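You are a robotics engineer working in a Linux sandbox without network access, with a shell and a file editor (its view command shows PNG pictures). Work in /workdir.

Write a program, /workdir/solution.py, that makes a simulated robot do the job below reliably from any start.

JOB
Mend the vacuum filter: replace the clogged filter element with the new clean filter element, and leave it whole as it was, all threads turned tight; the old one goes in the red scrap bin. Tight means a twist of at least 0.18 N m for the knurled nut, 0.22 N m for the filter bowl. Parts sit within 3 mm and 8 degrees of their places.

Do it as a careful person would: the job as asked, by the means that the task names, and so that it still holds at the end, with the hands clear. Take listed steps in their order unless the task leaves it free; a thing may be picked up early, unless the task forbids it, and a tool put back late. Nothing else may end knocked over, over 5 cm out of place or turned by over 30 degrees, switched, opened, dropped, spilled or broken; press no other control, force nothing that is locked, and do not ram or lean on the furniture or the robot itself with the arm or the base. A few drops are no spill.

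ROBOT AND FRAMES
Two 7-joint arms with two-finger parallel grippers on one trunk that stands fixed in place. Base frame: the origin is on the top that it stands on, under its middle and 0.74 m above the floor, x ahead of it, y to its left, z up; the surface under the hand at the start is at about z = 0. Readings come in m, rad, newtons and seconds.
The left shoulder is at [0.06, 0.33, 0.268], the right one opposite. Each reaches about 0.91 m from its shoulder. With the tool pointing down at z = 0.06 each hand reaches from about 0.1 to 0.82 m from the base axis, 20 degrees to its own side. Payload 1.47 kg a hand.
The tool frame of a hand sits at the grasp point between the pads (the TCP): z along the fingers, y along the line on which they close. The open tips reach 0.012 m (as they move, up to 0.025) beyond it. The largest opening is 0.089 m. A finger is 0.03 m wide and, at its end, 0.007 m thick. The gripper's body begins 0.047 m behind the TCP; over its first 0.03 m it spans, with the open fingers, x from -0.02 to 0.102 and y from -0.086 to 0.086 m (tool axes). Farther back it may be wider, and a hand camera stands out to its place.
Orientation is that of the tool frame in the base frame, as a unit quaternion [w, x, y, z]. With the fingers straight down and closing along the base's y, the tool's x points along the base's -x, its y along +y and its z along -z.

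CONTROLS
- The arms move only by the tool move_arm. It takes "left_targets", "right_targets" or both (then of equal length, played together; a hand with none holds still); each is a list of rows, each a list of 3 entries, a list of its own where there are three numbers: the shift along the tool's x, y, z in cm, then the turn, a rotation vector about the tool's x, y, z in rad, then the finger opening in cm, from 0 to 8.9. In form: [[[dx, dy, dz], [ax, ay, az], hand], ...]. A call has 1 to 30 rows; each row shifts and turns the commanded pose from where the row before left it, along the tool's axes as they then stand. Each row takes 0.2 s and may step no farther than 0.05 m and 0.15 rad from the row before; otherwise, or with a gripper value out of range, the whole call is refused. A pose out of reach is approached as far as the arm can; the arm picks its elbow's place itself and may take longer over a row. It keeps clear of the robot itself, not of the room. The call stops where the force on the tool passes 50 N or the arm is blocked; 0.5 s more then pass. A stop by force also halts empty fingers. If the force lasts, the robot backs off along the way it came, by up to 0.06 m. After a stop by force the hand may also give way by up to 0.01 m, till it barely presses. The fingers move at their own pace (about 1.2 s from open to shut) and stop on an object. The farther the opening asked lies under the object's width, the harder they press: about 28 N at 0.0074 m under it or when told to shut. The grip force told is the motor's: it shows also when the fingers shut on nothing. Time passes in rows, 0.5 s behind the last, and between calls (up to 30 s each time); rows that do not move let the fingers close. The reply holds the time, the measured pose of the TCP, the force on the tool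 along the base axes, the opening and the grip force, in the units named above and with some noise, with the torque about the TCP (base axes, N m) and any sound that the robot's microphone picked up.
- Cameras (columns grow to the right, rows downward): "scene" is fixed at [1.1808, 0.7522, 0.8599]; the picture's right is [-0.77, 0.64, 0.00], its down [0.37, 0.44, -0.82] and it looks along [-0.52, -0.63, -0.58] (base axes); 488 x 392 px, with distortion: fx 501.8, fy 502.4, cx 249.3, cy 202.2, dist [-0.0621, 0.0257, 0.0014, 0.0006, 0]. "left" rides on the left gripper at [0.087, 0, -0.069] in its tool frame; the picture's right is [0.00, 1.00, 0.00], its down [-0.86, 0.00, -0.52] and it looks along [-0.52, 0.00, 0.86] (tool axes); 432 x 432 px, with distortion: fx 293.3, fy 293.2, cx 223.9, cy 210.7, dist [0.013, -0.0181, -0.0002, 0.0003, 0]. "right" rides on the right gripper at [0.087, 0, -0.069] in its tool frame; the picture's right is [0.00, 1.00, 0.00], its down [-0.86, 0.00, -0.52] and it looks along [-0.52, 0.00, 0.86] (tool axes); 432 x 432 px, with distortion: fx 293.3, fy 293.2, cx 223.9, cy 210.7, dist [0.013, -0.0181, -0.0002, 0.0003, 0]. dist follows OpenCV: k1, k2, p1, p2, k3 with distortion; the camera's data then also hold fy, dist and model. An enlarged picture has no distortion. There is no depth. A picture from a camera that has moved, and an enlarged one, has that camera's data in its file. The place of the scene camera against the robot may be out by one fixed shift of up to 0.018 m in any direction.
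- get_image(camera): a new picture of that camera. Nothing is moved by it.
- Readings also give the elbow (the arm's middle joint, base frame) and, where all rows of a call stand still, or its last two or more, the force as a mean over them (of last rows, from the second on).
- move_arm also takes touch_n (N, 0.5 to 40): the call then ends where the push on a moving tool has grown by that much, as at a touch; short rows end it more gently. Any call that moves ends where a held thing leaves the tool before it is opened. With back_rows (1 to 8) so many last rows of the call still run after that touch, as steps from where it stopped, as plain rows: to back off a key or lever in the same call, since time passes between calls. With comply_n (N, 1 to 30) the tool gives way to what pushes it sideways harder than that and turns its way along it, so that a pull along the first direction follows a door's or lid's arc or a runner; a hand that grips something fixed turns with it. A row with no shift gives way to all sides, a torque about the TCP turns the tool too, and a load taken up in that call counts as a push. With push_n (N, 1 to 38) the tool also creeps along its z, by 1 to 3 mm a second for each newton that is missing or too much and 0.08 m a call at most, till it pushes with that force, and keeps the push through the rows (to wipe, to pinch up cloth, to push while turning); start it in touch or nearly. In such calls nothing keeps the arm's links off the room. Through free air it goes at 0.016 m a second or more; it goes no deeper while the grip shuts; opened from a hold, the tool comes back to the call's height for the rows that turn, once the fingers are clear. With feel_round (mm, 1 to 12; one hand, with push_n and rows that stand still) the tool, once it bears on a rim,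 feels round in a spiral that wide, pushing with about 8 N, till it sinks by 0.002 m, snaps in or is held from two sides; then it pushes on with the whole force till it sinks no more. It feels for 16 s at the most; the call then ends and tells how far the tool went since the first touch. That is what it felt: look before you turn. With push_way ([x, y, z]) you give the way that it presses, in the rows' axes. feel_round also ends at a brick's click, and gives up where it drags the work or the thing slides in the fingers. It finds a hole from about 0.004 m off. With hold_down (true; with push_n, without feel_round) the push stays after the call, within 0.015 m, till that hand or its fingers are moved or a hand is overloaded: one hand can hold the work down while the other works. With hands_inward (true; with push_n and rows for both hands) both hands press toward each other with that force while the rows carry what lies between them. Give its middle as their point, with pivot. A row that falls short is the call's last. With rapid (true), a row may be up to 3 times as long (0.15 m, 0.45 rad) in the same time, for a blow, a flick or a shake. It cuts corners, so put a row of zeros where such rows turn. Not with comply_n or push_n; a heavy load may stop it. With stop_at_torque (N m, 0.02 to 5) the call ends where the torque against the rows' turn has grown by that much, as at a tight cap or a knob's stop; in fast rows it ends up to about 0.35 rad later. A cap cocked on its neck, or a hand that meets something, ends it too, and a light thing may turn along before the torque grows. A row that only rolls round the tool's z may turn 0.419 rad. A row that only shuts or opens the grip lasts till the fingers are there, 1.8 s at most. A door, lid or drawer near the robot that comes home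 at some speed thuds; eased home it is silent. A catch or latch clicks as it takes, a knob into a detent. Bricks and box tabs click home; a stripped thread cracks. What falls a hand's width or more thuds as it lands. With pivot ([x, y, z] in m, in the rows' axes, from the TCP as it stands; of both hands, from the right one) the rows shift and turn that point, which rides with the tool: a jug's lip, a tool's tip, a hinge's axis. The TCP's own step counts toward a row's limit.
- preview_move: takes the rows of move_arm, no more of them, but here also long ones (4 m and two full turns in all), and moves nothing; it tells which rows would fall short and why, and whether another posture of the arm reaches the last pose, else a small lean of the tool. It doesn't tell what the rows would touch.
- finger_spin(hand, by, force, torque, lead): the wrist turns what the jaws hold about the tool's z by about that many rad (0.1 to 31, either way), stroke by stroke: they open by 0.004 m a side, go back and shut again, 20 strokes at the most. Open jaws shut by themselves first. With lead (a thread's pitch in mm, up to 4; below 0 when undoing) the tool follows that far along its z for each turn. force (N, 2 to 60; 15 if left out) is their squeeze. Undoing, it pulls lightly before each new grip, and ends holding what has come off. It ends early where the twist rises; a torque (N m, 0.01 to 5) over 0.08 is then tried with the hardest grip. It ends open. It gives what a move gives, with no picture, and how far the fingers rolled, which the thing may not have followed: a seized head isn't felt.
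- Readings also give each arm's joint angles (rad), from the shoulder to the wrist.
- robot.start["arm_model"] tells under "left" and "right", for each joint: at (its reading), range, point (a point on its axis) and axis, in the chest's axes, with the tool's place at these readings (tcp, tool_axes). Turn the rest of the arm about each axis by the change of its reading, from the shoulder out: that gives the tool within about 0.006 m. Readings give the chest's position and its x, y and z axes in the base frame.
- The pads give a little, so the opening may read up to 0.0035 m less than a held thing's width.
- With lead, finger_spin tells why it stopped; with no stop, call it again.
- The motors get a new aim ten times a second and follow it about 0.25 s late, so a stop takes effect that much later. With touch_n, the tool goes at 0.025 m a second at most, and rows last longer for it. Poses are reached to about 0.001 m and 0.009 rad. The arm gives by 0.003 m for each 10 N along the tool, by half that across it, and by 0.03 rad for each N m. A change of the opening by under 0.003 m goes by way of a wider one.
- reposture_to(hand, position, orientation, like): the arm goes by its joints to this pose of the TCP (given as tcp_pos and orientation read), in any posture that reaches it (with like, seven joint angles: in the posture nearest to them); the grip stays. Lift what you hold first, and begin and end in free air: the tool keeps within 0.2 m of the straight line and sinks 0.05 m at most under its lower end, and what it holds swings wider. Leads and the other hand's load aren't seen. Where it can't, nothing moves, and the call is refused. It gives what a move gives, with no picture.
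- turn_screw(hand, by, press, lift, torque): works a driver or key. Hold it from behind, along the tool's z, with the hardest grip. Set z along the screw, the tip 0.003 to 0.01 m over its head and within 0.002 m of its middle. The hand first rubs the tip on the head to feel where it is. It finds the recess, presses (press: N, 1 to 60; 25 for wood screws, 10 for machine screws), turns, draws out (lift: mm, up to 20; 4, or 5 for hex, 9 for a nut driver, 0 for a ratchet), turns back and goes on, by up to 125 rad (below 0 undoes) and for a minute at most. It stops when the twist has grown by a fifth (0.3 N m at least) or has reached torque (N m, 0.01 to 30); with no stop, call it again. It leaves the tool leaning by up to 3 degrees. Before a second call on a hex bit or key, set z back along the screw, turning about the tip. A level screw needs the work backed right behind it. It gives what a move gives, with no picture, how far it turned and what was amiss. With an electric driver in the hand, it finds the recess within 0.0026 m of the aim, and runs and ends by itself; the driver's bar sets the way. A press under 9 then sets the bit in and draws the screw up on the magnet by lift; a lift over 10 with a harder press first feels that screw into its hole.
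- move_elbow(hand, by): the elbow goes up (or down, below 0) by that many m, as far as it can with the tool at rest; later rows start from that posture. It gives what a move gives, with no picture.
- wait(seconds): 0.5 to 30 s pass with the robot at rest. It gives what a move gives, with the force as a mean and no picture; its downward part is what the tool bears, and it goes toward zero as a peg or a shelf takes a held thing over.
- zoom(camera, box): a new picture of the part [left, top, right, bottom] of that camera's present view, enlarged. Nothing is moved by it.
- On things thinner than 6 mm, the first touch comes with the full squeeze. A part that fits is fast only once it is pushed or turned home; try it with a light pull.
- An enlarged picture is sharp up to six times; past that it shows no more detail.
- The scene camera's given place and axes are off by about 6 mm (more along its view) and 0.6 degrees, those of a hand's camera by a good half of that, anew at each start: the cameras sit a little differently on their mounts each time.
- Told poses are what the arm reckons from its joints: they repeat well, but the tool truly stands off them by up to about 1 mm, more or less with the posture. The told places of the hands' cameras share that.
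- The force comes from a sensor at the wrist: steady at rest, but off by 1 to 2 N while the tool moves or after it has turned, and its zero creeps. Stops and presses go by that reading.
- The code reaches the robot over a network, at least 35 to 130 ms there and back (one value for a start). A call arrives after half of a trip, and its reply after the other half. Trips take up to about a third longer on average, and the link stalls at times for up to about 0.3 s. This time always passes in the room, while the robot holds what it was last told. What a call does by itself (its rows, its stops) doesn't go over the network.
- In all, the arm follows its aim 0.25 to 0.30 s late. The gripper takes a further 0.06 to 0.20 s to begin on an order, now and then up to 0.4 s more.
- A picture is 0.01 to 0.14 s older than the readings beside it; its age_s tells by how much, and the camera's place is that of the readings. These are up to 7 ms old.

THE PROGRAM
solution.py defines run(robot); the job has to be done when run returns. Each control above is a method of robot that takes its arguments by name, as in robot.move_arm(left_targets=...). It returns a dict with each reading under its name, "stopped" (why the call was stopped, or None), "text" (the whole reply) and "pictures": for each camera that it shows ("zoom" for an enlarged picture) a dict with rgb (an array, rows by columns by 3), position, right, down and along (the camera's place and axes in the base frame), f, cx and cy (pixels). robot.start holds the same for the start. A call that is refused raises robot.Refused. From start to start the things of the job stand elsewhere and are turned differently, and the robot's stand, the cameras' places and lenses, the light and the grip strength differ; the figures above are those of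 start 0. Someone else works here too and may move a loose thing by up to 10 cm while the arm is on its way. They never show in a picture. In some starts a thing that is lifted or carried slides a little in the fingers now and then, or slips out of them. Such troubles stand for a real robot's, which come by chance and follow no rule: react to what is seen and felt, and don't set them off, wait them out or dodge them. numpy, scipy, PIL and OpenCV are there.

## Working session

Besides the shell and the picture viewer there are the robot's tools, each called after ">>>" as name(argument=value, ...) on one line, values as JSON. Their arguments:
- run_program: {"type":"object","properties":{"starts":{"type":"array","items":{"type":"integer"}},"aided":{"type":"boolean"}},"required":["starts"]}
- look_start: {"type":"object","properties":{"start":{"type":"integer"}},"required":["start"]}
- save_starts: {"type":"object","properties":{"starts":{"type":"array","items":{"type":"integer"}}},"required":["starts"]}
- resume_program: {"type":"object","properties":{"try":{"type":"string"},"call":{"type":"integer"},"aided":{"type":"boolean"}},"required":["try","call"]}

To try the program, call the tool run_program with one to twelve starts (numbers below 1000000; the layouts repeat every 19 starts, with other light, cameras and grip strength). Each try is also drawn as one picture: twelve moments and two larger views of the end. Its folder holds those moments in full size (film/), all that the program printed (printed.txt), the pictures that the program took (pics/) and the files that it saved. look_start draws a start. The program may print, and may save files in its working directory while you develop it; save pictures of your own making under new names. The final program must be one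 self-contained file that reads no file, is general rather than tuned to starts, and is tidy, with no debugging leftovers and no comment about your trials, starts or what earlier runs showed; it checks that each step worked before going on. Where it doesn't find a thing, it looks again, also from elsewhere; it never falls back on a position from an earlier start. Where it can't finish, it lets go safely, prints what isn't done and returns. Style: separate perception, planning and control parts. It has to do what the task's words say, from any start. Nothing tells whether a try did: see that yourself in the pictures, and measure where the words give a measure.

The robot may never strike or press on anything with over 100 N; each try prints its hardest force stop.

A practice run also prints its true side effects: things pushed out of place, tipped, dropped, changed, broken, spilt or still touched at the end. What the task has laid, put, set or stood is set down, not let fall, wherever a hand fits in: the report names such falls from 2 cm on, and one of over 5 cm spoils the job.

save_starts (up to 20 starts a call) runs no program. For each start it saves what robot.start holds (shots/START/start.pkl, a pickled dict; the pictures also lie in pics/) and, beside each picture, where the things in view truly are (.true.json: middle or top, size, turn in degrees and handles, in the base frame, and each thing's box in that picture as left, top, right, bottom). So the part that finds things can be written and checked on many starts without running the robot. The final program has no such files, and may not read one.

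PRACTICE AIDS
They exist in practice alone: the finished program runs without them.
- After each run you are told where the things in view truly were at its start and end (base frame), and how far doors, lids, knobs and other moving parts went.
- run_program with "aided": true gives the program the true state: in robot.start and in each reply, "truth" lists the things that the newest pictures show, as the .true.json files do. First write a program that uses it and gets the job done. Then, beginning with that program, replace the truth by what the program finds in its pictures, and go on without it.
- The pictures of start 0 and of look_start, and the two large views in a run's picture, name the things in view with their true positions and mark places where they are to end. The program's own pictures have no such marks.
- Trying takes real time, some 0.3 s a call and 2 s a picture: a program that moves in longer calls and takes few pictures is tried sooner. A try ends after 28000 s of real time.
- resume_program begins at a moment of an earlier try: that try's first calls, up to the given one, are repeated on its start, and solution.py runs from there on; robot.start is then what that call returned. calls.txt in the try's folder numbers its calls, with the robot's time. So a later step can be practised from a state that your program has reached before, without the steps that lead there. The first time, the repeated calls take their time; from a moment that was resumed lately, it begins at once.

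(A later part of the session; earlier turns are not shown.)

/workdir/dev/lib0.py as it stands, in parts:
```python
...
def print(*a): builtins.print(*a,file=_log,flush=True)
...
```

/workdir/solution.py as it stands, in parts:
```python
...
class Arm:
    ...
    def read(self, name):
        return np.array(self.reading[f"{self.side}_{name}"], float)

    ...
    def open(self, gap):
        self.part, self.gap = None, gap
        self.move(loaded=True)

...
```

```bash
cd /workdir && cp -r src dev/src_v10 && dev/build.sh && (python3 -m pyflakes solution.py 2>&1 | head; awk 'length>130' solution.py | wc -l; awk '{print length}' solution.py | sort -n | tail -3) && python3 - <<'E'
import ast,re
s=open('solution.py').read()
t=ast.parse(s)
names=set()
for n in ast.walk(t):
    if isinstance(n,(ast.FunctionDef,ast.ClassDef)): names.add(n.name)
for n in t.body:
    if isinstance(n,ast.Assign):
        for x in ast.walk(n.targets[0]):
            if isinstance(x,ast.Name): names.add(x.id)
    if isinstance(n,(ast.Import,ast.ImportFrom)):
        for a in n.names: names.add(a.asname or a.name)
for n in sorted(names):
    if len(re.findall(r'\b'+re.escape(n)+r'\b',s))<2: print('unused',n)
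E
cat src/00_head.py src/05_shapes.py src/10_coarse.py
```

```text
1876 solution.py
python3.13: No module named pyflakes
1
130
130
131
unused run
"""Mend the vacuum filter: bowl, nut and cap off, elements changed, all put back and turned tight.

The file has four parts: the shapes of things, perception, planning and control.
Lengths are in metres and angles in radians, in the base frame unless said otherwise.
"""
from contextlib import suppress
from dataclasses import dataclass, replace
from functools import cached_property, partial
from itertools import chain, combinations, groupby, product

import cv2
import numpy as np
from scipy import ndimage
from scipy.spatial.transform import Rotation

UP = np.array([0.0, 0.0, 1.0])


def at(point, z):
    """The point at height z over or under the given one."""
    return np.array([point[0], point[1], z], float)


def unit(v):
    return v / np.maximum(np.linalg.norm(v, axis=-1, keepdims=True), 1e-12)


def heading(angle):
    return np.stack([np.cos(angle), np.sin(angle), np.zeros_like(angle)], -1)


def about_z(angle):
    return Rotation.from_rotvec(angle * UP).as_matrix()


def wrapped(angle):
    return (angle + np.pi) % (2 * np.pi) - np.pi


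def apart(a, b):
    """Level distance between points."""
    return np.linalg.norm(np.asarray(a)[..., :2] - np.asarray(b)[..., :2], axis=-1)


def grid(centre, reach, step):
    """A square of points on the table, indexed by x, then y."""
    ticks = np.arange(-round(reach / step), round(reach / step) + 1) * step
    x, y = np.meshgrid(centre[0] + ticks, centre[1] + ticks, indexing="ij")
    return np.stack([x, y, np.zeros_like(x)], -1)


def best_first(options):
    """Pairs of a merit and a choice, sorted."""
    return sorted(options, key=lambda option: -option[0])


def best_of(options):
    return best_first(options)[0]

# ======================================================================== shapes

@dataclass(frozen=True)
class Part:
    """A round part of the filter. Heights on it count from its foot."""
    name: str
    colour: str
    radius: float
    height: float
    seat: float         # height of its foot over the table when it is fitted
    hold: float         # height on it for the middle of the pads
    tubes: tuple        # its body: inner radius, outer radius, lower end, upper end
    rings: tuple        # its circular edges: radius, height
    faces: tuple        # circles on which its colour shows: radius, height
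    pitch: float = 0.0
    travel: float = 0.0  # length of its thread
    tight: float = 0.0   # least twist in N m
    reversible: bool = False
    short: bool = True   # whether the fingers can span its length
    pale: tuple = (0.0, np.inf)  # least and greatest paleness of its mantle
    clear_match: float = 0.8    # share of its edges that shows in a good picture


BOWL = Part("filter bowl", "drab", 0.0278, 0.092, 0.042, 0.07,
            tubes=((0.025, 0.0278, 0.0, 0.0159), (0.0275, 0.0275, 0.016, 0.09), (0.0245, 0.0245, 0.016, 0.085)),
            rings=((0.0278, 0.0), (0.0278, 0.0159), (0.0261, 0.0908), (0.0239, 0.0853)),
            faces=((0.02, 0.005), (0.02, 0.05), (0.02, 0.09)),
            pitch=0.002, travel=0.006, tight=0.22, short=False, clear_match=0.6)
NUT = Part("knurled nut", "gold", 0.0126, 0.016, 0.106, 0.0135,
           tubes=((0.004, 0.0126, 0.0048, 0.015), (0.004, 0.012, 0.004, 0.016), (0.004, 0.006, 0.0, 0.005)),
           rings=((0.012, 0.016), (0.0126, 0.015), (0.0126, 0.0048), (0.0042, 0.016), (0.0035, 0.015),
                  (0.0118, 0.004), (0.006, 0.004), (0.0058, 0.0), (0.004, 0.0)),
           faces=((0.007, 0.016), (0.011, 0.016), (0.005, 0.001)), pitch=0.001, travel=0.0055, tight=0.18)
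CAP = Part("baffle cap", "blue", 0.02035, 0.012, 0.094, 0.0135,
           tubes=((0.0178, 0.02035, 0.0, 0.011), (0.004, 0.019, 0.004, 0.0115)),
           rings=((0.02035, 0.011), (0.02035, 0.0), (0.0043, 0.012), (0.02035, 0.004),
                  (0.0178, 0.0), (0.0178, 0.004), (0.004, 0.004)),
           faces=((0.009, 0.012), (0.018, 0.012), (0.018, 0.002)))
NEW = Part("clean element", "drab", 0.01705, 0.056, 0.042, 0.045,
           tubes=((0.0077, 0.0168, 0.0, 0.056),),
           rings=((0.01705, 0.056), (0.01705, 0.0535), (0.01705, 0.0), (0.0077, 0.056), (0.0077, 0.0)),
           faces=((0.01, 0.056), (0.015, 0.056)), reversible=True, pale=(0.17, np.inf))
OLD = replace(NEW, name="clogged element", pale=(0.0, 0.25))

STUD_TOP = 0.113
BIN_RIM, BIN_FLOOR = 0.075, 0.003
BIN_OUTSIDE, BIN_INSIDE = (0.051, -0.085, 0.085), (0.037, -0.047, 0.071)   # half width, front, back
BIN_OUTLINES = {0.0: (0.041, -0.047, 0.075), 0.04: (0.046, -0.083, 0.079), 0.073: (0.05, -0.05, 0.084)}
LEAFLET, LEAFLET_TOP, LEAFLET_LEAN = (0.21, -0.097, 0.097), 0.27, 0.49

SHOULDERS = {"left": np.array([0.06, 0.33, 0.268]), "right": np.array([0.06, -0.33, 0.268])}
ROBOT_POSTS = [((0.0, 0.0), 0.05, 0.12), ((0.04, 0.0), 0.035, 0.12), ((-0.05, 0.0), 0.05, 0.5),    # middle, radius, height
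               *((shoulder, *size) for shoulder in SHOULDERS.values() for size in ((0.07, 0.1), (0.045, 0.35)))]
OTHER = {"left": "right", "right": "left"}
HOME_AHEAD = 0.39   # with its hand this far ahead, an arm keeps its elbow over its own foot
WIDE_OPEN = 0.089
CAMERA = np.array([0.087, 0.0, -0.069])
PAD, TIP = 0.013, 0.025     # middle of the pads and end of the fingers, beyond the TCP


def outside_box(points, box):
    """Signed level distance of points, given in the bin's axes, from one of its rectangles."""
    width, front, back = box
    return np.max([abs(points[..., 0]) - width, front - points[..., 1], points[..., 1] - back], 0)


def hand_balls(gap):
    """Balls (x, y, z, radius) in the tool frame that fill the hand."""
    balls = [(0.08, 0, -0.078, 0.03), (0.04, 0, -0.085, 0.025), (0, 0, -0.07, 0.024),
             (0, 0, -0.12, 0.048), (-0.01, 0, -0.18, 0.055), (0, 0, -0.26, 0.07)]
    for side in (1, -1):
        balls += [(x, side * (gap / 2 + out), z, 0.007)
                  for x in (-0.009, 0.009) for out, z in ((0.002, 0.018), (0.005, 0.003), (0.009, -0.012))]
        balls += [(0, side * (gap / 2 + 0.012), -0.035, 0.017), (0, side * (gap / 2 + 0.024), -0.067, 0.02)]
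    return np.array(balls)


def finger_depth(tilt):
    """How far the fingers reach below the TCP."""
    return TIP * np.cos(tilt) + 0.015 * abs(np.sin(tilt))


def finger_corners(gap):
    """Corners, in the tool frame, of a hull round each finger."""
    sides = ((gap / 2 - 0.005, TIP), (gap / 2 + 0.014, TIP), (gap / 2 - 0.005, -0.03), (gap / 2 + 0.055, -0.03))
    return np.array([[(x, side * y, z) for x in (-0.021, 0.021) for y, z in sides] for side in (1, -1)])


@dataclass(frozen=True, eq=False)
class Lie:
    """How a part lies: its foot, and the direction from there to its top."""
    foot: np.ndarray
    axis: np.ndarray

    def point(self, height):
        return self.foot + height * self.axis

    def circle(self, count):
        """Unit vectors round the axis."""
        u = unit(np.cross(self.axis, np.eye(3)[np.argmin(abs(self.axis))]))
        angle = np.arange(count)[:, None] * 2 * np.pi / count
        return np.cos(angle) * u + np.sin(angle) * np.cross(self.axis, u)

    def skin(self, part, margin=0.0):
        """Points on the part's mantle, or that far outside it."""
        heights = np.linspace(-margin, part.height + margin, 3)
        return np.concatenate([self.point(height) + (part.radius + margin) * self.circle(12) for height in heights])

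    def middle(self, part):
        return self.point(part.height / 2)

    def bottom(self, part):
        """Height of the part's lowest point."""
        return self.middle(part)[2] - abs(self.axis[2]) * part.height / 2 - np.hypot(*self.axis[:2]) * part.radius

    def moved(self, shift):
        return Lie(self.foot + shift, self.axis)


def lie_about(part, middle, axis):
    return Lie(middle - axis * part.height / 2, axis)


@dataclass(frozen=True, eq=False)
class Pose:
    """A pose of the tool: its camera is on the side given by yaw, and tilt swings the fingers that way."""
    pos: np.ndarray
    yaw: float
    tilt: float = 0.0

    @cached_property
    def axes(self):
        x = np.cos(self.tilt) * heading(self.yaw) + np.sin(self.tilt) * UP
        z = np.sin(self.tilt) * heading(self.yaw) - np.cos(self.tilt) * UP
        return np.column_stack([x, np.cross(z, x), z])

    def at(self, z):
        return replace(self, pos=at(self.pos, z))

    def moved(self, shift):
        return replace(self, pos=self.pos + shift)

    def screwed(self, centre, angle, rise):
        """Turned anticlockwise about the upright line through the centre, and raised."""
        return Pose(centre + about_z(angle) @ (self.pos - centre) + rise * UP, self.yaw + angle, self.tilt)

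    def equals(self, other):
        return np.allclose([*self.pos, self.yaw, self.tilt], [*other.pos, other.yaw, other.tilt])

    def steps_to(self, other, step=0.04):
        """Poses along the way to the other one, each within one row of the last."""
        way, turn = np.linalg.norm(other.pos - self.pos), abs(other.yaw - self.yaw) + abs(other.tilt - self.tilt)
        count = max(way / step, turn / 0.145)
        if self.tilt == other.tilt == 0:    # rows that barely shift may roll faster
            count = min(count, max(way / 0.00095, turn / 0.416))
        count = max(int(np.ceil(count)), 1)
        return [Pose(self.pos + s * (other.pos - self.pos), self.yaw + s * (other.yaw - self.yaw),
                     self.tilt + s * (other.tilt - self.tilt)) for s in np.arange(1, count + 1) / count]


def pose_with(tool_point, place, yaw, tilt=0.0):
    """The pose that brings a point of the tool frame to a place."""
    pose = Pose(place, yaw, tilt)
    return pose.moved(-pose.axes @ tool_point)


# ======================================================================== perception

WOOD = np.array([188.0, 160.0, 130.0])   # the table's colour to a camera without a cast


class View:
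    """A picture with its camera, and its pixels sorted by colour against the wooden table."""

    def __init__(self, picture, shift=0.0, hidden=(), gains=1.0):
        self.rgb = np.float32(np.asarray(picture["rgb"]) * gains)
        self.eye = np.array(picture["position"]) + shift
        self.axes = np.array([picture[k] for k in ("right", "down", "along")], float)
        self.focal = np.array([picture["f"], picture.get("fy", picture["f"])])
        self.middle = np.array([picture["cx"], picture["cy"]])
        self.dist = picture.get("dist")
        self.clear = np.ones(self.rgb.shape[:2], np.uint8)
        for corners in hidden:
            cv2.fillConvexPoly(self.clear, cv2.convexHull(self.project(corners)[0].astype(np.int32)), 0)

    def project(self, points):
        """Pixels and depths of points."""
        local = (points - self.eye) @ self.axes.T
        depth = np.maximum(local[..., 2], 1e-3)
        flat = local[..., :2] / depth[..., None]
        if self.dist is not None:
            r2 = np.minimum((flat ** 2).sum(-1, keepdims=True), 1.3)
            flat = flat * (1 + self.dist[0] * r2 + self.dist[1] * r2 ** 2)
        return flat * self.focal + self.middle, depth

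    def within(self, mask, points):
        """Whether each point is in sight and on the mask."""
        height, width = self.clear.shape
        u, v = np.moveaxis(np.rint(self.project(points)[0]).astype(int), -1, 0)
        inside = (u >= 0) & (u < width) & (v >= 0) & (v < height)
        u, v = np.clip(u, 0, width - 1), np.clip(v, 0, height - 1)
        return inside & (mask[v, u] * self.clear[v, u] > 0)

    def sees(self, points):
        return self.within(self.clear, points)

    def shows(self, colour, points):
        return self.within(self.colours[colour], points)

    @cached_property
    def colours(self):
        """A mask for each colour; for "pale" a degree."""
        rgb = cv2.GaussianBlur(self.rgb, (0, 0), 0.8)
        r, g, b = np.moveaxis(np.log(rgb + 12), -1, 0)
        warm = r - b
        yellow = 2 * g - r - b - 0.3 * (warm - 0.2)
        light = rgb.mean(-1)
        woody = (warm > 0.2) & (warm < 0.6) & (abs(yellow) < 0.07) & (light > 70)
        wood_warm, wood_light = 0.35, 170.0
        if woody.mean() > 0.04:
            wood_warm, wood_light = np.median(warm[woody]), np.median(light[woody])
            yellow = yellow - np.median(yellow[woody])
        red = (yellow < -0.22) & (warm > 0) & (rgb[..., 0] > 0.25 * wood_light)
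        blue = warm < wood_warm - np.where(rgb[..., 2] > 0.5 * wood_light, 0.75, 1.3)
        dark = (light < 0.45 * wood_light) & ~red & ~blue
        wood = (warm > 0.65 * wood_warm - 0.02) & (warm < wood_warm + 0.35) & (abs(yellow + 0.02) < 0.08) & ~dark
        gold = (yellow > 0.08) & (warm > 0.45 * wood_warm) & (rgb[..., 0] > 0.45 * wood_light)
        return {"wood": wood, "red": red, "blue": blue, "dark": dark, "gold": gold, "ground": wood | red,
                "drab": ~(wood | red | blue | gold), "pale": rgb[..., 2] / wood_light}

    def share(self, colour, points, radius):
        """How much of a square of that half width round each point has the colour."""
        pixels, depth = self.project(points)
        half = (radius * self.focal[0] / depth)[..., None]
        size = self.clear.shape[::-1]
        u0, v0 = np.moveaxis(np.clip(np.rint(pixels - half), 0, size).astype(int), -1, 0)
        u1, v1 = np.moveaxis(np.clip(np.rint(pixels + half) + 1, 0, size).astype(int), -1, 0)
        hits, seen = (t[v1, u1] - t[v0, u1] - t[v1, u0] + t[v0, u0]
                      for t in (cv2.integral(self.colours[colour] * self.clear), cv2.integral(self.clear)))
        return hits / np.maximum(seen, 1)

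    def spot(self, colour, points, radius):
        """How much each point looks like the middle of a lone spot of that colour and radius."""
        return self.share(colour, points, 0.7 * radius) - self.share(colour, points, 2.4 * radius)


def balance(views):
    """Take the colour cast out of one camera's views, whose widespread warm colour is wood. Gives the gains for that."""
    colours = 1 + np.vstack([cv2.resize(view.rgb, (20, 20), interpolation=cv2.INTER_AREA).reshape(-1, 3) for view in views])
    tints = np.log(colours) - 0.9 * np.log(colours).mean(1, keepdims=True)
    alike = (np.linalg.norm(tints[:, None] - tints, axis=-1) < 0.045) & (colours.min(1) > 0.4 * colours.mean())
    share = alike.mean(1)
    wood = np.median(colours[alike[np.argmax((share - 0.1 * share.max()) * (colours[:, 1] / colours[:, 2]) ** 10)]], 0)
    gains = WOOD / WOOD.mean() * wood.mean() / wood
    for view in views:
        view.rgb *= gains
    return gains


def agreed(views, points, score):
    """The mean score over the views that show each point; few views count for less."""
    seen = [view.sees(points) for view in views]
    return sum(s * score(view) for s, view in zip(seen, views)) / (sum(seen) + 1.0)


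def peaks(points, score, least, count):
    """The best separate maxima of a score."""
    found = []
    while len(found) < count and score.max() > least:
        found.append(points[np.unravel_index(score.argmax(), score.shape)])
        score = np.where(apart(points, found[-1]) < 0.03, least, score)
    return found


def bare_table(views, points):
    """Where some view sees wood on a grid of points."""
    return ndimage.binary_opening(np.any([view.shows("wood", points) for view in views], 0), np.ones((3, 3)))


def table_top(bare):
    """The hull of the largest patch of bare table; walls are outside it."""
    patches, _ = ndimage.label(bare)
    largest = np.argwhere(patches == np.bincount(patches[bare]).argmax())
    return cv2.fillConvexPoly(np.zeros(bare.shape, np.uint8), cv2.convexHull(largest[:, ::-1].astype(np.int32)), 1)


def find_filter(views):
    """Likely places of the filter: a gold nut on a blue cap over a dark body, with bare table around."""
    points = grid((0.35, 0.0), 0.7, 0.005)
    look = agreed(views, points + 0.11 * UP, lambda view: (
        view.spot("gold", points + (NUT.seat + NUT.height) * UP, NUT.radius)
        + view.share("blue", points + 0.1 * UP, 0.02) - view.share("blue", points + 0.1 * UP, 0.05)
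        + 0.5 * view.share("dark", points + 0.035 * UP, 0.03)))
    bare = bare_table(views, points).astype(float)
    island = ndimage.uniform_filter(bare, 41) - 2 * ndimage.uniform_filter(bare, 11)
    return peaks(points, look * np.clip(island / 0.45, 0.3, 1), 0.12, 3)


def find_loose(views, part, middles):
    """A score for the part standing or lying on the table with its middle at each point."""
    return agreed(views, middles, lambda view: view.spot(part.colour, middles, part.radius)
                  * np.minimum(1, 0.2 + 2 * view.share("ground", middles, 2.5 * part.radius)))


def match_outlines(cells, layers, outlines):
    """Fit, place and yaw at which the rectangles best enclose the positive cells of their layers."""
    step = apart(cells[0, 0], cells[0, 1])
    margin = int(max(np.hypot(width, max(-front, back)) for width, front, back in outlines) / step) + 7
    best = -np.inf, None
    for yaw in np.arange(0, 2 * np.pi, np.radians(4)):
        local = grid((0, 0), margin * step, step) @ about_z(yaw)
        fit = 0
        for layer, outline in zip(layers, outlines):
            outside = outside_box(local, outline)
            stencil = np.exp(-(outside / (4 * step)) ** 2) * np.where(outside < 0, 1.0, -0.6)
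            stencil /= len(layers) * stencil[stencil > 0].sum()
            fit = fit + cv2.matchTemplate(np.float32(layer), np.float32(stencil), cv2.TM_CCORR)
        i, j = np.unravel_index(fit.argmax(), fit.shape)
        best = best_of([best, (fit[i, j], (cells[i + margin, j + margin], yaw))])
    return best


def find_bin(views):
    """Middle and yaw of the scrap bin, or None: its outlines lie on red, with no red just beyond."""
    def redness(points):
        return agreed(views, points, lambda view: 1.0 * view.shows("red", points) - view.shows("wood", points))

    table = grid((0.35, 0.0), 0.8, 0.01)
    red = agreed(views, table, lambda view: view.spot("red", table + 0.035 * UP, 0.06)
                 * view.share("red", table + 0.005 * UP, 0.02))
    fits = [(0.17, None)]
    for rough in peaks(table, red, 0.08, 2):
        cells = grid(rough, 0.17, 0.002)
        fits.append(match_outlines(cells, [redness(cells + z * UP) for z in BIN_OUTLINES], BIN_OUTLINES.values()))
    return best_of(fits)[1]


def find_leaflet(cells, bare, stud):
    """Middle and yaw of the leaflet's stand, which faces the filter, from the patch of table that it hides; or None."""
    hidden = np.where(bare, -1.0, table_top(bare))
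    found = best_of([(0.4, None), match_outlines(cells, [hidden], [LEAFLET])])[1]
    if found and (stud - found[0]) @ about_z(found[1])[:, 1] > 0:
        return found[0], found[1] + np.pi
    return found


def bin_floor(scrap_bin):
    """Points all over the floor of the bin."""
    middle, yaw = scrap_bin
    local = grid((0, 0), 0.08, 0.005)
    return local[outside_box(local, BIN_INSIDE) < -0.005] @ about_z(yaw).T + middle


def bin_is_there(view, scrap_bin):
    """Whether the view shows red all over the place of the bin, as far as that is in sight."""
    points = bin_floor(scrap_bin) + np.array([0, 0.04])[:, None, None] * UP
    return view.shows("red", points).sum() > 4 * view.shows("wood", points).sum()


def bin_is_filled(view, scrap_bin):
    """Whether the view shows something of an element's colour and size in the bin."""
    return view.share(OLD.colour, bin_floor(scrap_bin) + OLD.radius * UP, 0.01).max() > 0.5
```

```bash
cd /workdir && cat src/12_fine.py src/30_control.py
```

```text
def in_sight(part, lie, points, eye):
    """Whether the way from each point to the eye misses the part's own body."""
    rays = (points - lie.foot)[:, None] + np.geomspace(0.0008, 0.04, 14)[:, None] * unit(eye - points)[:, None]
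    height = rays @ lie.axis
    radius = np.sqrt(abs((rays ** 2).sum(-1) - height ** 2))
    depths = [np.min([radius - inner, outer - radius, height - low, high - height], 0) for inner, outer, low, high in part.tubes]
    return np.max(depths, (0, 2)) < 0.0002


def part_edges(part, lie, eye):
    """Points on the part's visible edges, and the directions across them as the eye sees them."""
    circle = lie.circle(64)
    along = np.cross(lie.axis, circle)
    points, tangents = [], []
    for radius, height in part.rings:
        every = 1 if radius > 0.455 * part.radius else 2
        points.append(lie.point(height) + radius * circle[::every])
        tangents.append(along[::every])
    toward = eye - lie.point((eye - lie.foot) @ lie.axis)
    for _, radius, low, high in part.tubes:
        cos = radius / np.linalg.norm(toward)
        heights = np.arange(low + 0.002, high - 0.001, 0.003)[:, None]
        for side in (1, -1) * int(cos < 0.9):
            out = cos * unit(toward) + side * np.sqrt(1 - cos ** 2) * np.cross(lie.axis, unit(toward))
            points.append(lie.point(heights) + radius * out)
            tangents.append(np.tile(lie.axis, (len(heights), 1)))
    points, tangents = np.concatenate(points), np.concatenate(tangents)
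    shown = in_sight(part, lie, points, eye)
    return points[shown], unit(np.cross(tangents[shown], points[shown] - eye))


class Edges:
    """The edges in an enlarged view of a part."""

    def __init__(self, view, part, near, blur=0.0005):
        self.view, self.part = view, part
        self.pixel = float(view.project(near)[1]) / view.focal[0]
        rgb = view.rgb / 130
        grey = rgb.mean(-1, keepdims=True)
        tones = grey + 2 * (rgb - grey)
        self.sharp = cv2.GaussianBlur(tones, (0, 0), 1.0)
        soft = cv2.GaussianBlur(tones, (0, 0), max(1.0, blur / self.pixel))
        pixels = np.stack(np.meshgrid(*map(np.arange, rgb.shape[1::-1])), -1)
        steps = []
        for way in 1.6 * blur / self.pixel * heading(np.arange(8) * np.pi / 8)[:, :2]:
            steps.append(np.linalg.norm(sample(soft, pixels + way) - sample(soft, pixels - way), axis=-1))
        self.contrast = np.array(steps) / (np.array(steps) + 0.2)    # across each of eight directions

    def pixels(self, points, shifts):
        """Flat pixel numbers of the points, a row for each shift."""
        view = self.view
        height, width = view.clear.shape
        lens = np.c_[view.axes[:2].T * view.focal + np.outer(view.axes[2], view.middle + 0.5), view.axes[2]]
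        u, v, depth = np.float32((points - view.eye) @ lens).T[:, None] + np.float32(shifts @ lens).T[..., None]
        return np.int32(np.clip(v / depth, 0, height - 1)) * width + np.int32(np.clip(u / depth, 0, width - 1))

    def coloured(self, lie, shifts):
        faces = np.concatenate([lie.point(h) + r * lie.circle(16) for r, h in self.part.faces])
        return self.view.colours[self.part.colour].take(self.pixels(faces, shifts)).mean(1)

    def paleness(self, lie):
        """How pale the mantle's side is that faces the camera, allowing for the light that falls from above."""
        out = lie.circle(96)
        out = out[np.argsort(out @ (lie.foot - self.view.eye))[:24]]
        mantle = np.array([lie.point(h) + self.part.radius * out for h in np.linspace(0.2, 0.8, 9) * self.part.height])
        shown = sample(self.view.colours["pale"], self.view.project(mantle)[0])
        return np.percentile(shown / (1 + 1.5 * np.maximum(out[:, 2], 0)), 70)

    def agreement(self, lie, shifts):
        """How well edges and colour agree with the lie, moved by each shift."""
        points, across = part_edges(self.part, lie, self.view.eye)
        du, dv = (self.view.project(points + 1e-4 * across)[0] - self.view.project(points)[0]).T
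        layer = np.int32(np.rint(np.arctan2(dv, du) * 8 / np.pi)) % 8 * self.contrast[0].size
        return self.contrast.take(self.pixels(points, shifts) + layer).mean(1) + 0.25 * self.coloured(lie, shifts)

    def nearest(self, points, across, reach):
        """For each point the offset of the likeliest edge within reach, and its strength from 0 to 1."""
        half = int(np.ceil(reach / self.pixel)) + 2
        ticks = np.arange(-half, half + 1) * self.pixel
        along = unit(np.cross(across, points - self.view.eye))
        middle, aside, ahead = self.view.project(np.array([points, points + self.pixel * across, points + 0.0008 * along]))[0]
        pixels = middle[:, None] + (ticks / self.pixel)[:, None] * (aside - middle)[:, None]
        line = np.mean([sample(self.sharp, pixels + s * (ahead - middle)[:, None]) for s in np.linspace(-1, 1, 5)], 0)
        step = np.linalg.norm(line[:, 2:] - line[:, :-2], axis=-1)
        before, here, after = step[:, :-2], step[:, 1:-1], step[:, 2:]
        crest = here * ((here >= before) & (here > after))
        best = np.arange(len(points)), (crest / (crest + 0.3) * np.exp(-(ticks[2:-2] / reach) ** 2)).argmax(1)
        between = 0.5 * (after - before)[best] / np.maximum((2 * here - before - after)[best], 1e-4)
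        strength = crest[best] ** 2 / (crest[best] ** 2 + 0.06 ** 2)
        return ticks[2:-2][best[1]] + np.clip(between, -1, 1) * self.pixel, strength


def sample(image, pixels):
    return cv2.remap(image, np.float32(pixels), None, cv2.INTER_LINEAR, borderMode=cv2.BORDER_REPLICATE)


def search(pictures, lie, shifts):
    """The best agreement of the pictures with the lie, moved by one of the shifts, and the lie moved so."""
    score = np.mean([edges.agreement(lie, shifts) for edges in pictures], 0)
    return score.max(), lie.moved(shifts[score.argmax()])


FIXED, FREE = 1e-5, 1.0


def refine(pictures, lie, expected, slack, first_reach=0.002, frame=np.eye(3)):
    """A match from 0 to 1, and the lie fitted to the edges.

    slack tells how far it may shift along, then turn about, the frame's axes from the expected lie.
    Of several pictures, each may be a little out of place.
    """
    part, count = pictures[0].part, len(pictures)
    slack = np.r_[slack, [0.001 if count > 1 else FIXED] * 3 * count]
    spring = np.kron(np.eye(2 + count), frame.T) * (0.001 / slack)[:, None]
    errors = np.zeros((count, 3))
    for reach in [*np.geomspace(first_reach, 0.0008, 4 + count), 0.0008, 0.0008]:
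        found = []
        for edges, error, own in zip(pictures, errors, np.eye(count)):
            points, across = part_edges(part, lie.moved(error), edges.view.eye)
            found.append((np.hstack([across, np.cross(points - lie.middle(part), across), np.kron(own, across)]),
                          *edges.nearest(points, across, reach)))
        rows, offset, strength = map(np.concatenate, zip(*found))
        back = np.r_[expected.middle(part) - lie.middle(part), np.cross(lie.axis, expected.axis), -errors.ravel()]
        change = np.zeros(len(slack))
        for _ in range(3):
            weight = np.sqrt(strength / (1 + ((offset - rows @ change) / (0.3 * reach)) ** 2))
            change = np.linalg.lstsq(np.vstack([rows * weight[:, None], spring]),
                                     np.r_[offset * weight, spring @ back], rcond=None)[0]
        lie = lie_about(part, lie.middle(part) + change[:3], Rotation.from_rotvec(change[3:6]).apply(lie.axis))
        errors += change[6:].reshape(count, 3)
    coloured = np.mean([edges.coloured(lie, error[None]) for edges, error in zip(pictures, errors)])
    return np.mean(strength * (abs(offset) < 0.0005)) * min(0.5 + 1.2 * coloured, 1), lie


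def fit_near(view, part, guess, reach, unsure=0.0):
    """Match and lie of a part that lies much as guessed, within reach of that place; its height may be unsure."""
    pictures = [Edges(view, part, guess.middle(part))]
    shifts = grid((0, 0), reach, 0.001).reshape(-1, 3)
    if unsure:
        ray = unit(guess.middle(part) - view.eye)
        shifts = np.concatenate([shifts @ view.axes + depth * ray for depth in (-unsure, 0, unsure)])
    slack = [FREE, FREE, max(unsure, FIXED), FIXED, FIXED, 0.05]
    return refine(pictures, search(pictures, guess, shifts)[1], guess, slack)


def likelier(expected, other):
    """Of two fits the expected one, unless the other matches clearly better."""
    return other if other[0] > expected[0] + 0.05 else expected


def fit_on_stud(view, part, stud, height):
    """Match and lie of a part that sits on the filter, likely with its foot at about that height."""
    guess = Lie(at(stud, height), UP)
    pictures = [Edges(view, part, guess.point(part.height))]
    shifts = np.array(list(product((-0.001, 0, 0.001), (-0.001, 0, 0.001), part.seat - height + np.arange(-0.001, 0.016, 0.0007))))
    play = FIXED if part.pitch else 0.002
    return likelier(*(refine(pictures, start, guess, [play, play, FREE, FIXED, FIXED, FIXED])
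                      for start in (guess, search(pictures, guess, shifts)[1])))


def fit_held(view, part, expected, tool_axes):
    """Match and lie of a part between the fingers, where it may have slid or swung."""
    pictures = [Edges(view, part, expected.point(part.height))]
    shifts = 0.001 * np.array(list(product(range(-12, 13), [0], range(-7, 22)))) @ tool_axes.T

    def fit(guess, slide, swing):
        return refine(pictures, guess, guess, [slide, 0.001, slide, FIXED, swing, FIXED], frame=tool_axes)

    straight = likelier(fit(expected, 0.001, FIXED), fit(search(pictures, expected, shifts)[1], 0.003, FIXED))
    swung = [straight]
    for angle in (0.0, -0.15, 0.15, -0.35, 0.35, -0.55, 0.55, -0.75, 0.75):
        axis = Rotation.from_rotvec(angle * tool_axes[:, 1]).apply(expected.axis)
        match, lie = fit(search(pictures, Lie(expected.point(part.hold) - part.hold * axis, axis), shifts)[1], 0.003, FREE)
        if lie.axis @ expected.axis < np.cos(0.035):
            swung.append((match, lie))
    return likelier(straight, best_of(swung))


def convincing(part, match):
    return match > 0.63 * part.clear_match


def fit_anyhow(views, part, middle, floor):
    """Match and lie of a part near that middle: on a floor of that height on an end or its side, or else anyhow."""
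    size = max(part.radius, part.height / 2)
    step = 0.001 + 0.065 * size
    pictures = [Edges(view, part, middle, 0.45 * step) for view in views]
    level = grid((0, 0), 0.012 + 0.2 * part.height, step).reshape(-1, 3)
    spacing = 2.2 * step / size

    def guesses(lean, heights):
        """The best few lies with that lean, on the floor or with the middle at one of the heights."""
        found = []
        for way in np.linspace(0, 2 * np.pi, int(2 * np.pi * np.sin(lean) / spacing) + 1, endpoint=False):
            lie = lie_about(part, at(middle, 0), np.sin(lean) * heading(way) + np.cos(lean) * UP)
            rises = np.unique(np.maximum([0, *heights], floor - lie.bottom(part)))
            found.append(search(pictures, lie, np.concatenate([level + z * UP for z in rises])))
        return best_first(found)[:3]

    def evidence(fit):
        """Edges found less edges missed: of two lies that match alike, the one that explains more is right."""
        return (fit[0] - 0.63 * part.clear_match) * sum(len(part_edges(part, fit[1], view.eye)[0]) for view in views)

    def best_fit(found, slack):
        return max((refine(pictures, guess, guess, slack, 1.5 * step) for _, guess in found), key=evidence)

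    match, lie = best_fit([guess for lean in (0, np.pi / 2, np.pi) for guess in guesses(lean, [])],
                          [FREE, FREE, FIXED, FIXED, FIXED, FREE])
    if match < part.clear_match:
        leans = np.linspace(0, np.pi, 2 * round(np.pi / 2 / spacing) + 1)
        found = [guess for lean in leans[leans < (1.6 if part.reversible else 3.2)]
                 for guess in guesses(lean, middle[2] + np.linspace(-0.014, 0.014, 5))]
        match, lie = likelier((match, lie), best_fit(best_first(found)[:16], [FREE] * 6))
    return match * (part.pale[0] <= np.mean([edges.paleness(lie) for edges in pictures]) <= part.pale[1]), lie

# ======================================================================== control

class Trouble(Exception):
    """A step did not work."""


class Lost(Trouble):
    """A part is not where it was thought to be."""

    def __init__(self, part, how, near=None):
        super().__init__(f"the {part.name} {how}")
        self.part, self.near = part, near


class Missing(Trouble):
    """A whole search has not turned up a lost part."""


class Arm:
    """One arm with its gripper and camera. It keeps track of the pose that the robot was last told."""

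    def __init__(self, robot, side):
        self.robot, self.side = robot, side
        self.sense = 1 if side == "left" else -1    # the joints of the two arms count in opposite ways
        self.reading = robot.start
        self.gap = WIDE_OPEN
        self.part = self.grip = None
        self.parked = False
        self.eye_shift, self.gains = np.zeros(3), np.ones(3)
        self.home = np.array([HOME_AHEAD, *self.place[1:]])
        self.lens = dict(robot.start["pictures"][side])
        self.lens["position"] = np.array(self.lens["position"]) - self.place
        for key in ("position", "right", "down", "along"):
            self.lens[key] = np.array(self.lens[key]) @ self.axes
        self.adopt_measured()

    def read(self, name):
        return np.array(self.reading[f"{self.side}_{name}"], float)

    @property
    def place(self):
        return self.read("tcp_pos")

    @property
    def axes(self):
        return Rotation.from_quat(np.roll(self.read("orientation"), -1)).as_matrix()

    @property
    def wrist(self):
        """The last joint's angle, counted like yaw."""
        return self.sense * self.read("joint angles")[6]

    @property
    def swing(self):
        return swing_of(self.side, self.pose)

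    def adopt_measured(self):
        """Go on from where the tool is measured to be."""
        axes = self.told_axes = self.axes
        near = bearing(self.side, self.place) + self.wrist
        yaw = near + wrapped(np.arctan2(axes[0, 1], -axes[1, 1]) - near)
        tilt = np.arctan2(axes[2, 0], -axes[2, 2])
        self.pose = Pose(self.place, yaw, tilt if abs(tilt) > 0.025 else 0.0)

    def rows(self, poses, gap):
        place, axes, rows = self.pose.pos, self.told_axes, []
        for pose in poses:
            turn = Rotation.from_matrix(axes.T @ pose.axes).as_rotvec()
            rows.append([np.round(100 * (pose.pos - place) @ axes, 5).tolist(), np.round(turn, 7).tolist(), round(100 * gap, 2)])
            place, axes = pose.pos, pose.axes
        return rows

    def steps(self, goals, step):
        poses = [] if np.allclose(self.told_axes, self.pose.axes) else [self.pose]
        for start, goal in zip((self.pose, *goals), goals):
            if not start.equals(goal):
                poses += start.steps_to(goal, step)
        return poses or [self.pose]

    def can_go(self, *goals):
        poses = self.steps(goals, 0.08)
        poses = poses[::-1][::len(poses) // 30 + 1][::-1]
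        try:
            return "every row is in reach" in self.robot.preview_move(**{f"{self.side}_targets": self.rows(poses, self.gap)})
        except self.robot.Refused:
            return False

    def move(self, *goals, step=0.04, loaded=False, **options):
        """Go through the poses. True if a touch or twist that was asked for ended the move."""
        poses = self.steps(goals, step)
        self.parked = False
        while poses:
            batch, poses = poses[:30], poses[30:]
            self.reading = self.robot.move_arm(**{f"{self.side}_targets": self.rows(batch, self.gap)}, **options)
            self.pose, self.told_axes = batch[-1], batch[-1].axes
            stopped = self.reading["stopped"]
            miss = np.linalg.norm(self.place - self.pose.pos) + 0.05 * np.linalg.norm(self.axes - self.told_axes)
            if stopped and "touch_n" in options and apart(self.place, self.pose.pos) < 0.003:
                self.pose = self.pose.at(self.place[2])
            elif stopped or "push_n" in options or miss > (0.008 if loaded else 0.0025):
                self.adopt_measured()
            self.check_load(self.place if stopped else batch[len(batch) // 2].pos)
            if stopped and options or "push_n" in options:
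                return True
            if stopped or miss > 0.01:
                raise Trouble(f"the {self.side} arm did not get where it was sent")
        return False

    def lower(self, z, force=4):
        """Go straight down to that height. True if something was touched first."""
        return self.move(self.pose.at(z), step=0.005, touch_n=force)

    def touch_down(self, expected, beyond, force):
        """Go straight down to a touch, slowly from just before the expected depth to that far beyond it."""
        depths = np.arange(max(expected - 0.005, 0), expected + beyond, 0.0015)
        self.move(*(self.pose.moved(-depth * UP) for depth in depths), step=0.005, touch_n=force)

    def open(self, gap):
        self.part, self.gap = None, gap
        self.move(loaded=True)

    def holds(self, part):
        return abs(self.read("finger_gap") - 2 * part.radius) < 0.0045

    def check_load(self, near):
        if self.part and not self.holds(self.part):
            part, self.part = self.part, None
            raise Lost(part, "slipped out of the fingers", near)

    def shut(self, part):
        self.gap = 2 * part.radius - 0.01
        self.move(loaded=True)
        if not self.holds(part) or self.read("finger_force") < 8:
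            self.move(loaded=True)
        if not self.holds(part):
            self.open(passing_gap(part))
            raise Lost(part, "is not between the fingers")

    def take(self, part, lie):
        """Note that the part, lying so, is now in the hand."""
        self.part, self.grip = part, grip_on(part, lie, self.place, self.axes)

    def held(self):
        return Lie(self.place + self.axes @ self.grip.foot, self.axes @ self.grip.axis)

    def balls(self):
        """Balls that fill the hand and what it holds, which may have slid down in the fingers."""
        if not self.part:
            return hand_balls(self.gap)
        return loaded_balls(self.part, self.grip.moved(-0.2 * self.part.height * self.axes[2]), passing_gap(self.part))

    def finger_spin(self, **arguments):
        self.reading = self.robot.finger_spin(hand=self.side, force=60, **arguments)
        self.adopt_measured()

    def reposture(self, pose, like=None):
        """Go to the pose by the joints: near the given angles, or else with the elbow up and the wrist untwisted."""
        way = bearing(self.side, pose.pos)
        like = like or [-self.sense * way, 0.2, 0.0, 1.8, 0.0, 1.1, self.sense * (pose.yaw - way)]
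        orientation = np.roll(Rotation.from_matrix(pose.axes).as_quat(), 1)
        self.reading = self.robot.reposture_to(hand=self.side, position=pose.pos.tolist(),
                                               orientation=orientation.tolist(), like=list(map(float, like)))
        self.pose, self.told_axes, self.parked = pose, pose.axes, False
        if self.reading["stopped"]:
            self.adopt_measured()
        self.check_load(pose.pos)
        if self.reading["stopped"]:
            raise Trouble(f"the {self.side} arm did not get where it was sent")

    def fly(self, *poses):
        """Go through the poses in free air. The last joint alone makes a turn on the spot, so that the elbow stays."""
        legs = [(here.equals(replace(there, yaw=here.yaw)) and not there.tilt, there)
                for here, there in zip((self.pose, *poses), poses) if not here.equals(there)]
        for on_the_spot, group in groupby(legs, lambda leg: leg[0]):
            goals = [goal for _, goal in group]
            if on_the_spot:
                last_joint = self.sense * (self.wrist + goals[-1].yaw - self.pose.yaw)
                self.reposture(goals[-1], [*self.read("joint angles")[:6], last_joint])
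            else:
                self.move(*goals, step=0.025 if self.part else 0.04)

    def is_contorted(self):
        """Whether upper arm or forearm has rolled over, or the wrist is so straight that it soon might."""
        angles = self.read("joint angles")
        return max(abs(angles[2]), abs(angles[4])) > 1.5 or angles[5] < 0.25

    def raise_elbow(self, limit):
        """Bring the elbow back over the line from shoulder to hand, if it has strayed beyond the limit."""
        across = heading(bearing(self.side, self.place - 0.247 * self.axes[:, 2]) + np.pi / 2)
        if abs((self.read("elbow") - SHOULDERS[self.side]) @ across) > limit:
            self.reading = self.robot.move_elbow(hand=self.side, by=0.2)

    def way_up(self):
        """Poses from home to upright over the arm's own foot, along which the elbow does not stick out."""
        way = bearing(self.side, self.home)
        places = [at(SHOULDERS[self.side] + out * heading(way), z) for out, z in ((0.33, 0.56), (0.22, 0.63))]
        return [Pose(place, way) for place in (self.home, *places)]

    def park(self):
        """Stand the arm up, out of the other arm's way."""
        self.fly(*self.way_up())
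        self.parked = True

    def unpark(self):
        self.move(*self.way_up()[::-1])

    def would_see(self, pose, point):
        lens = View(self.lens, hidden=finger_corners(WIDE_OPEN))
        return lens.sees((grid(point, 0.03, 0.03) + point[2] * UP - pose.pos) @ pose.axes).all()

    def picture(self, hidden=()):
        hidden = [*hidden, *finger_corners(float(self.read("finger_gap"))) @ self.axes.T + self.place]
        if self.part:
            hidden.append(self.held().skin(self.part))
        picture = self.robot.get_image(camera=self.side)["pictures"][self.side]
        return View(picture, self.axes @ self.eye_shift, hidden, self.gains)

    def close_up(self, points, margin):
        """An enlarged view of the points and that much around them."""
        lens = View(self.lens, self.eye_shift)
        pixels, depths = lens.project((points - self.place) @ self.axes)
        size = min(lens.clear.shape)
        half = np.clip(np.ptp(pixels, axis=0).max() / 2 + margin * lens.focal[0] / depths.mean(), size / 12, size / 2)
        middle = np.clip((pixels.min(0) + pixels.max(0)) / 2, half, size - half)
        box = np.rint(np.r_[middle - half, middle + half]).astype(int).tolist()
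        picture = self.robot.zoom(camera=self.side, box=box)["pictures"]["zoom"]
        return View(picture, self.axes @ self.eye_shift, gains=self.gains)
```

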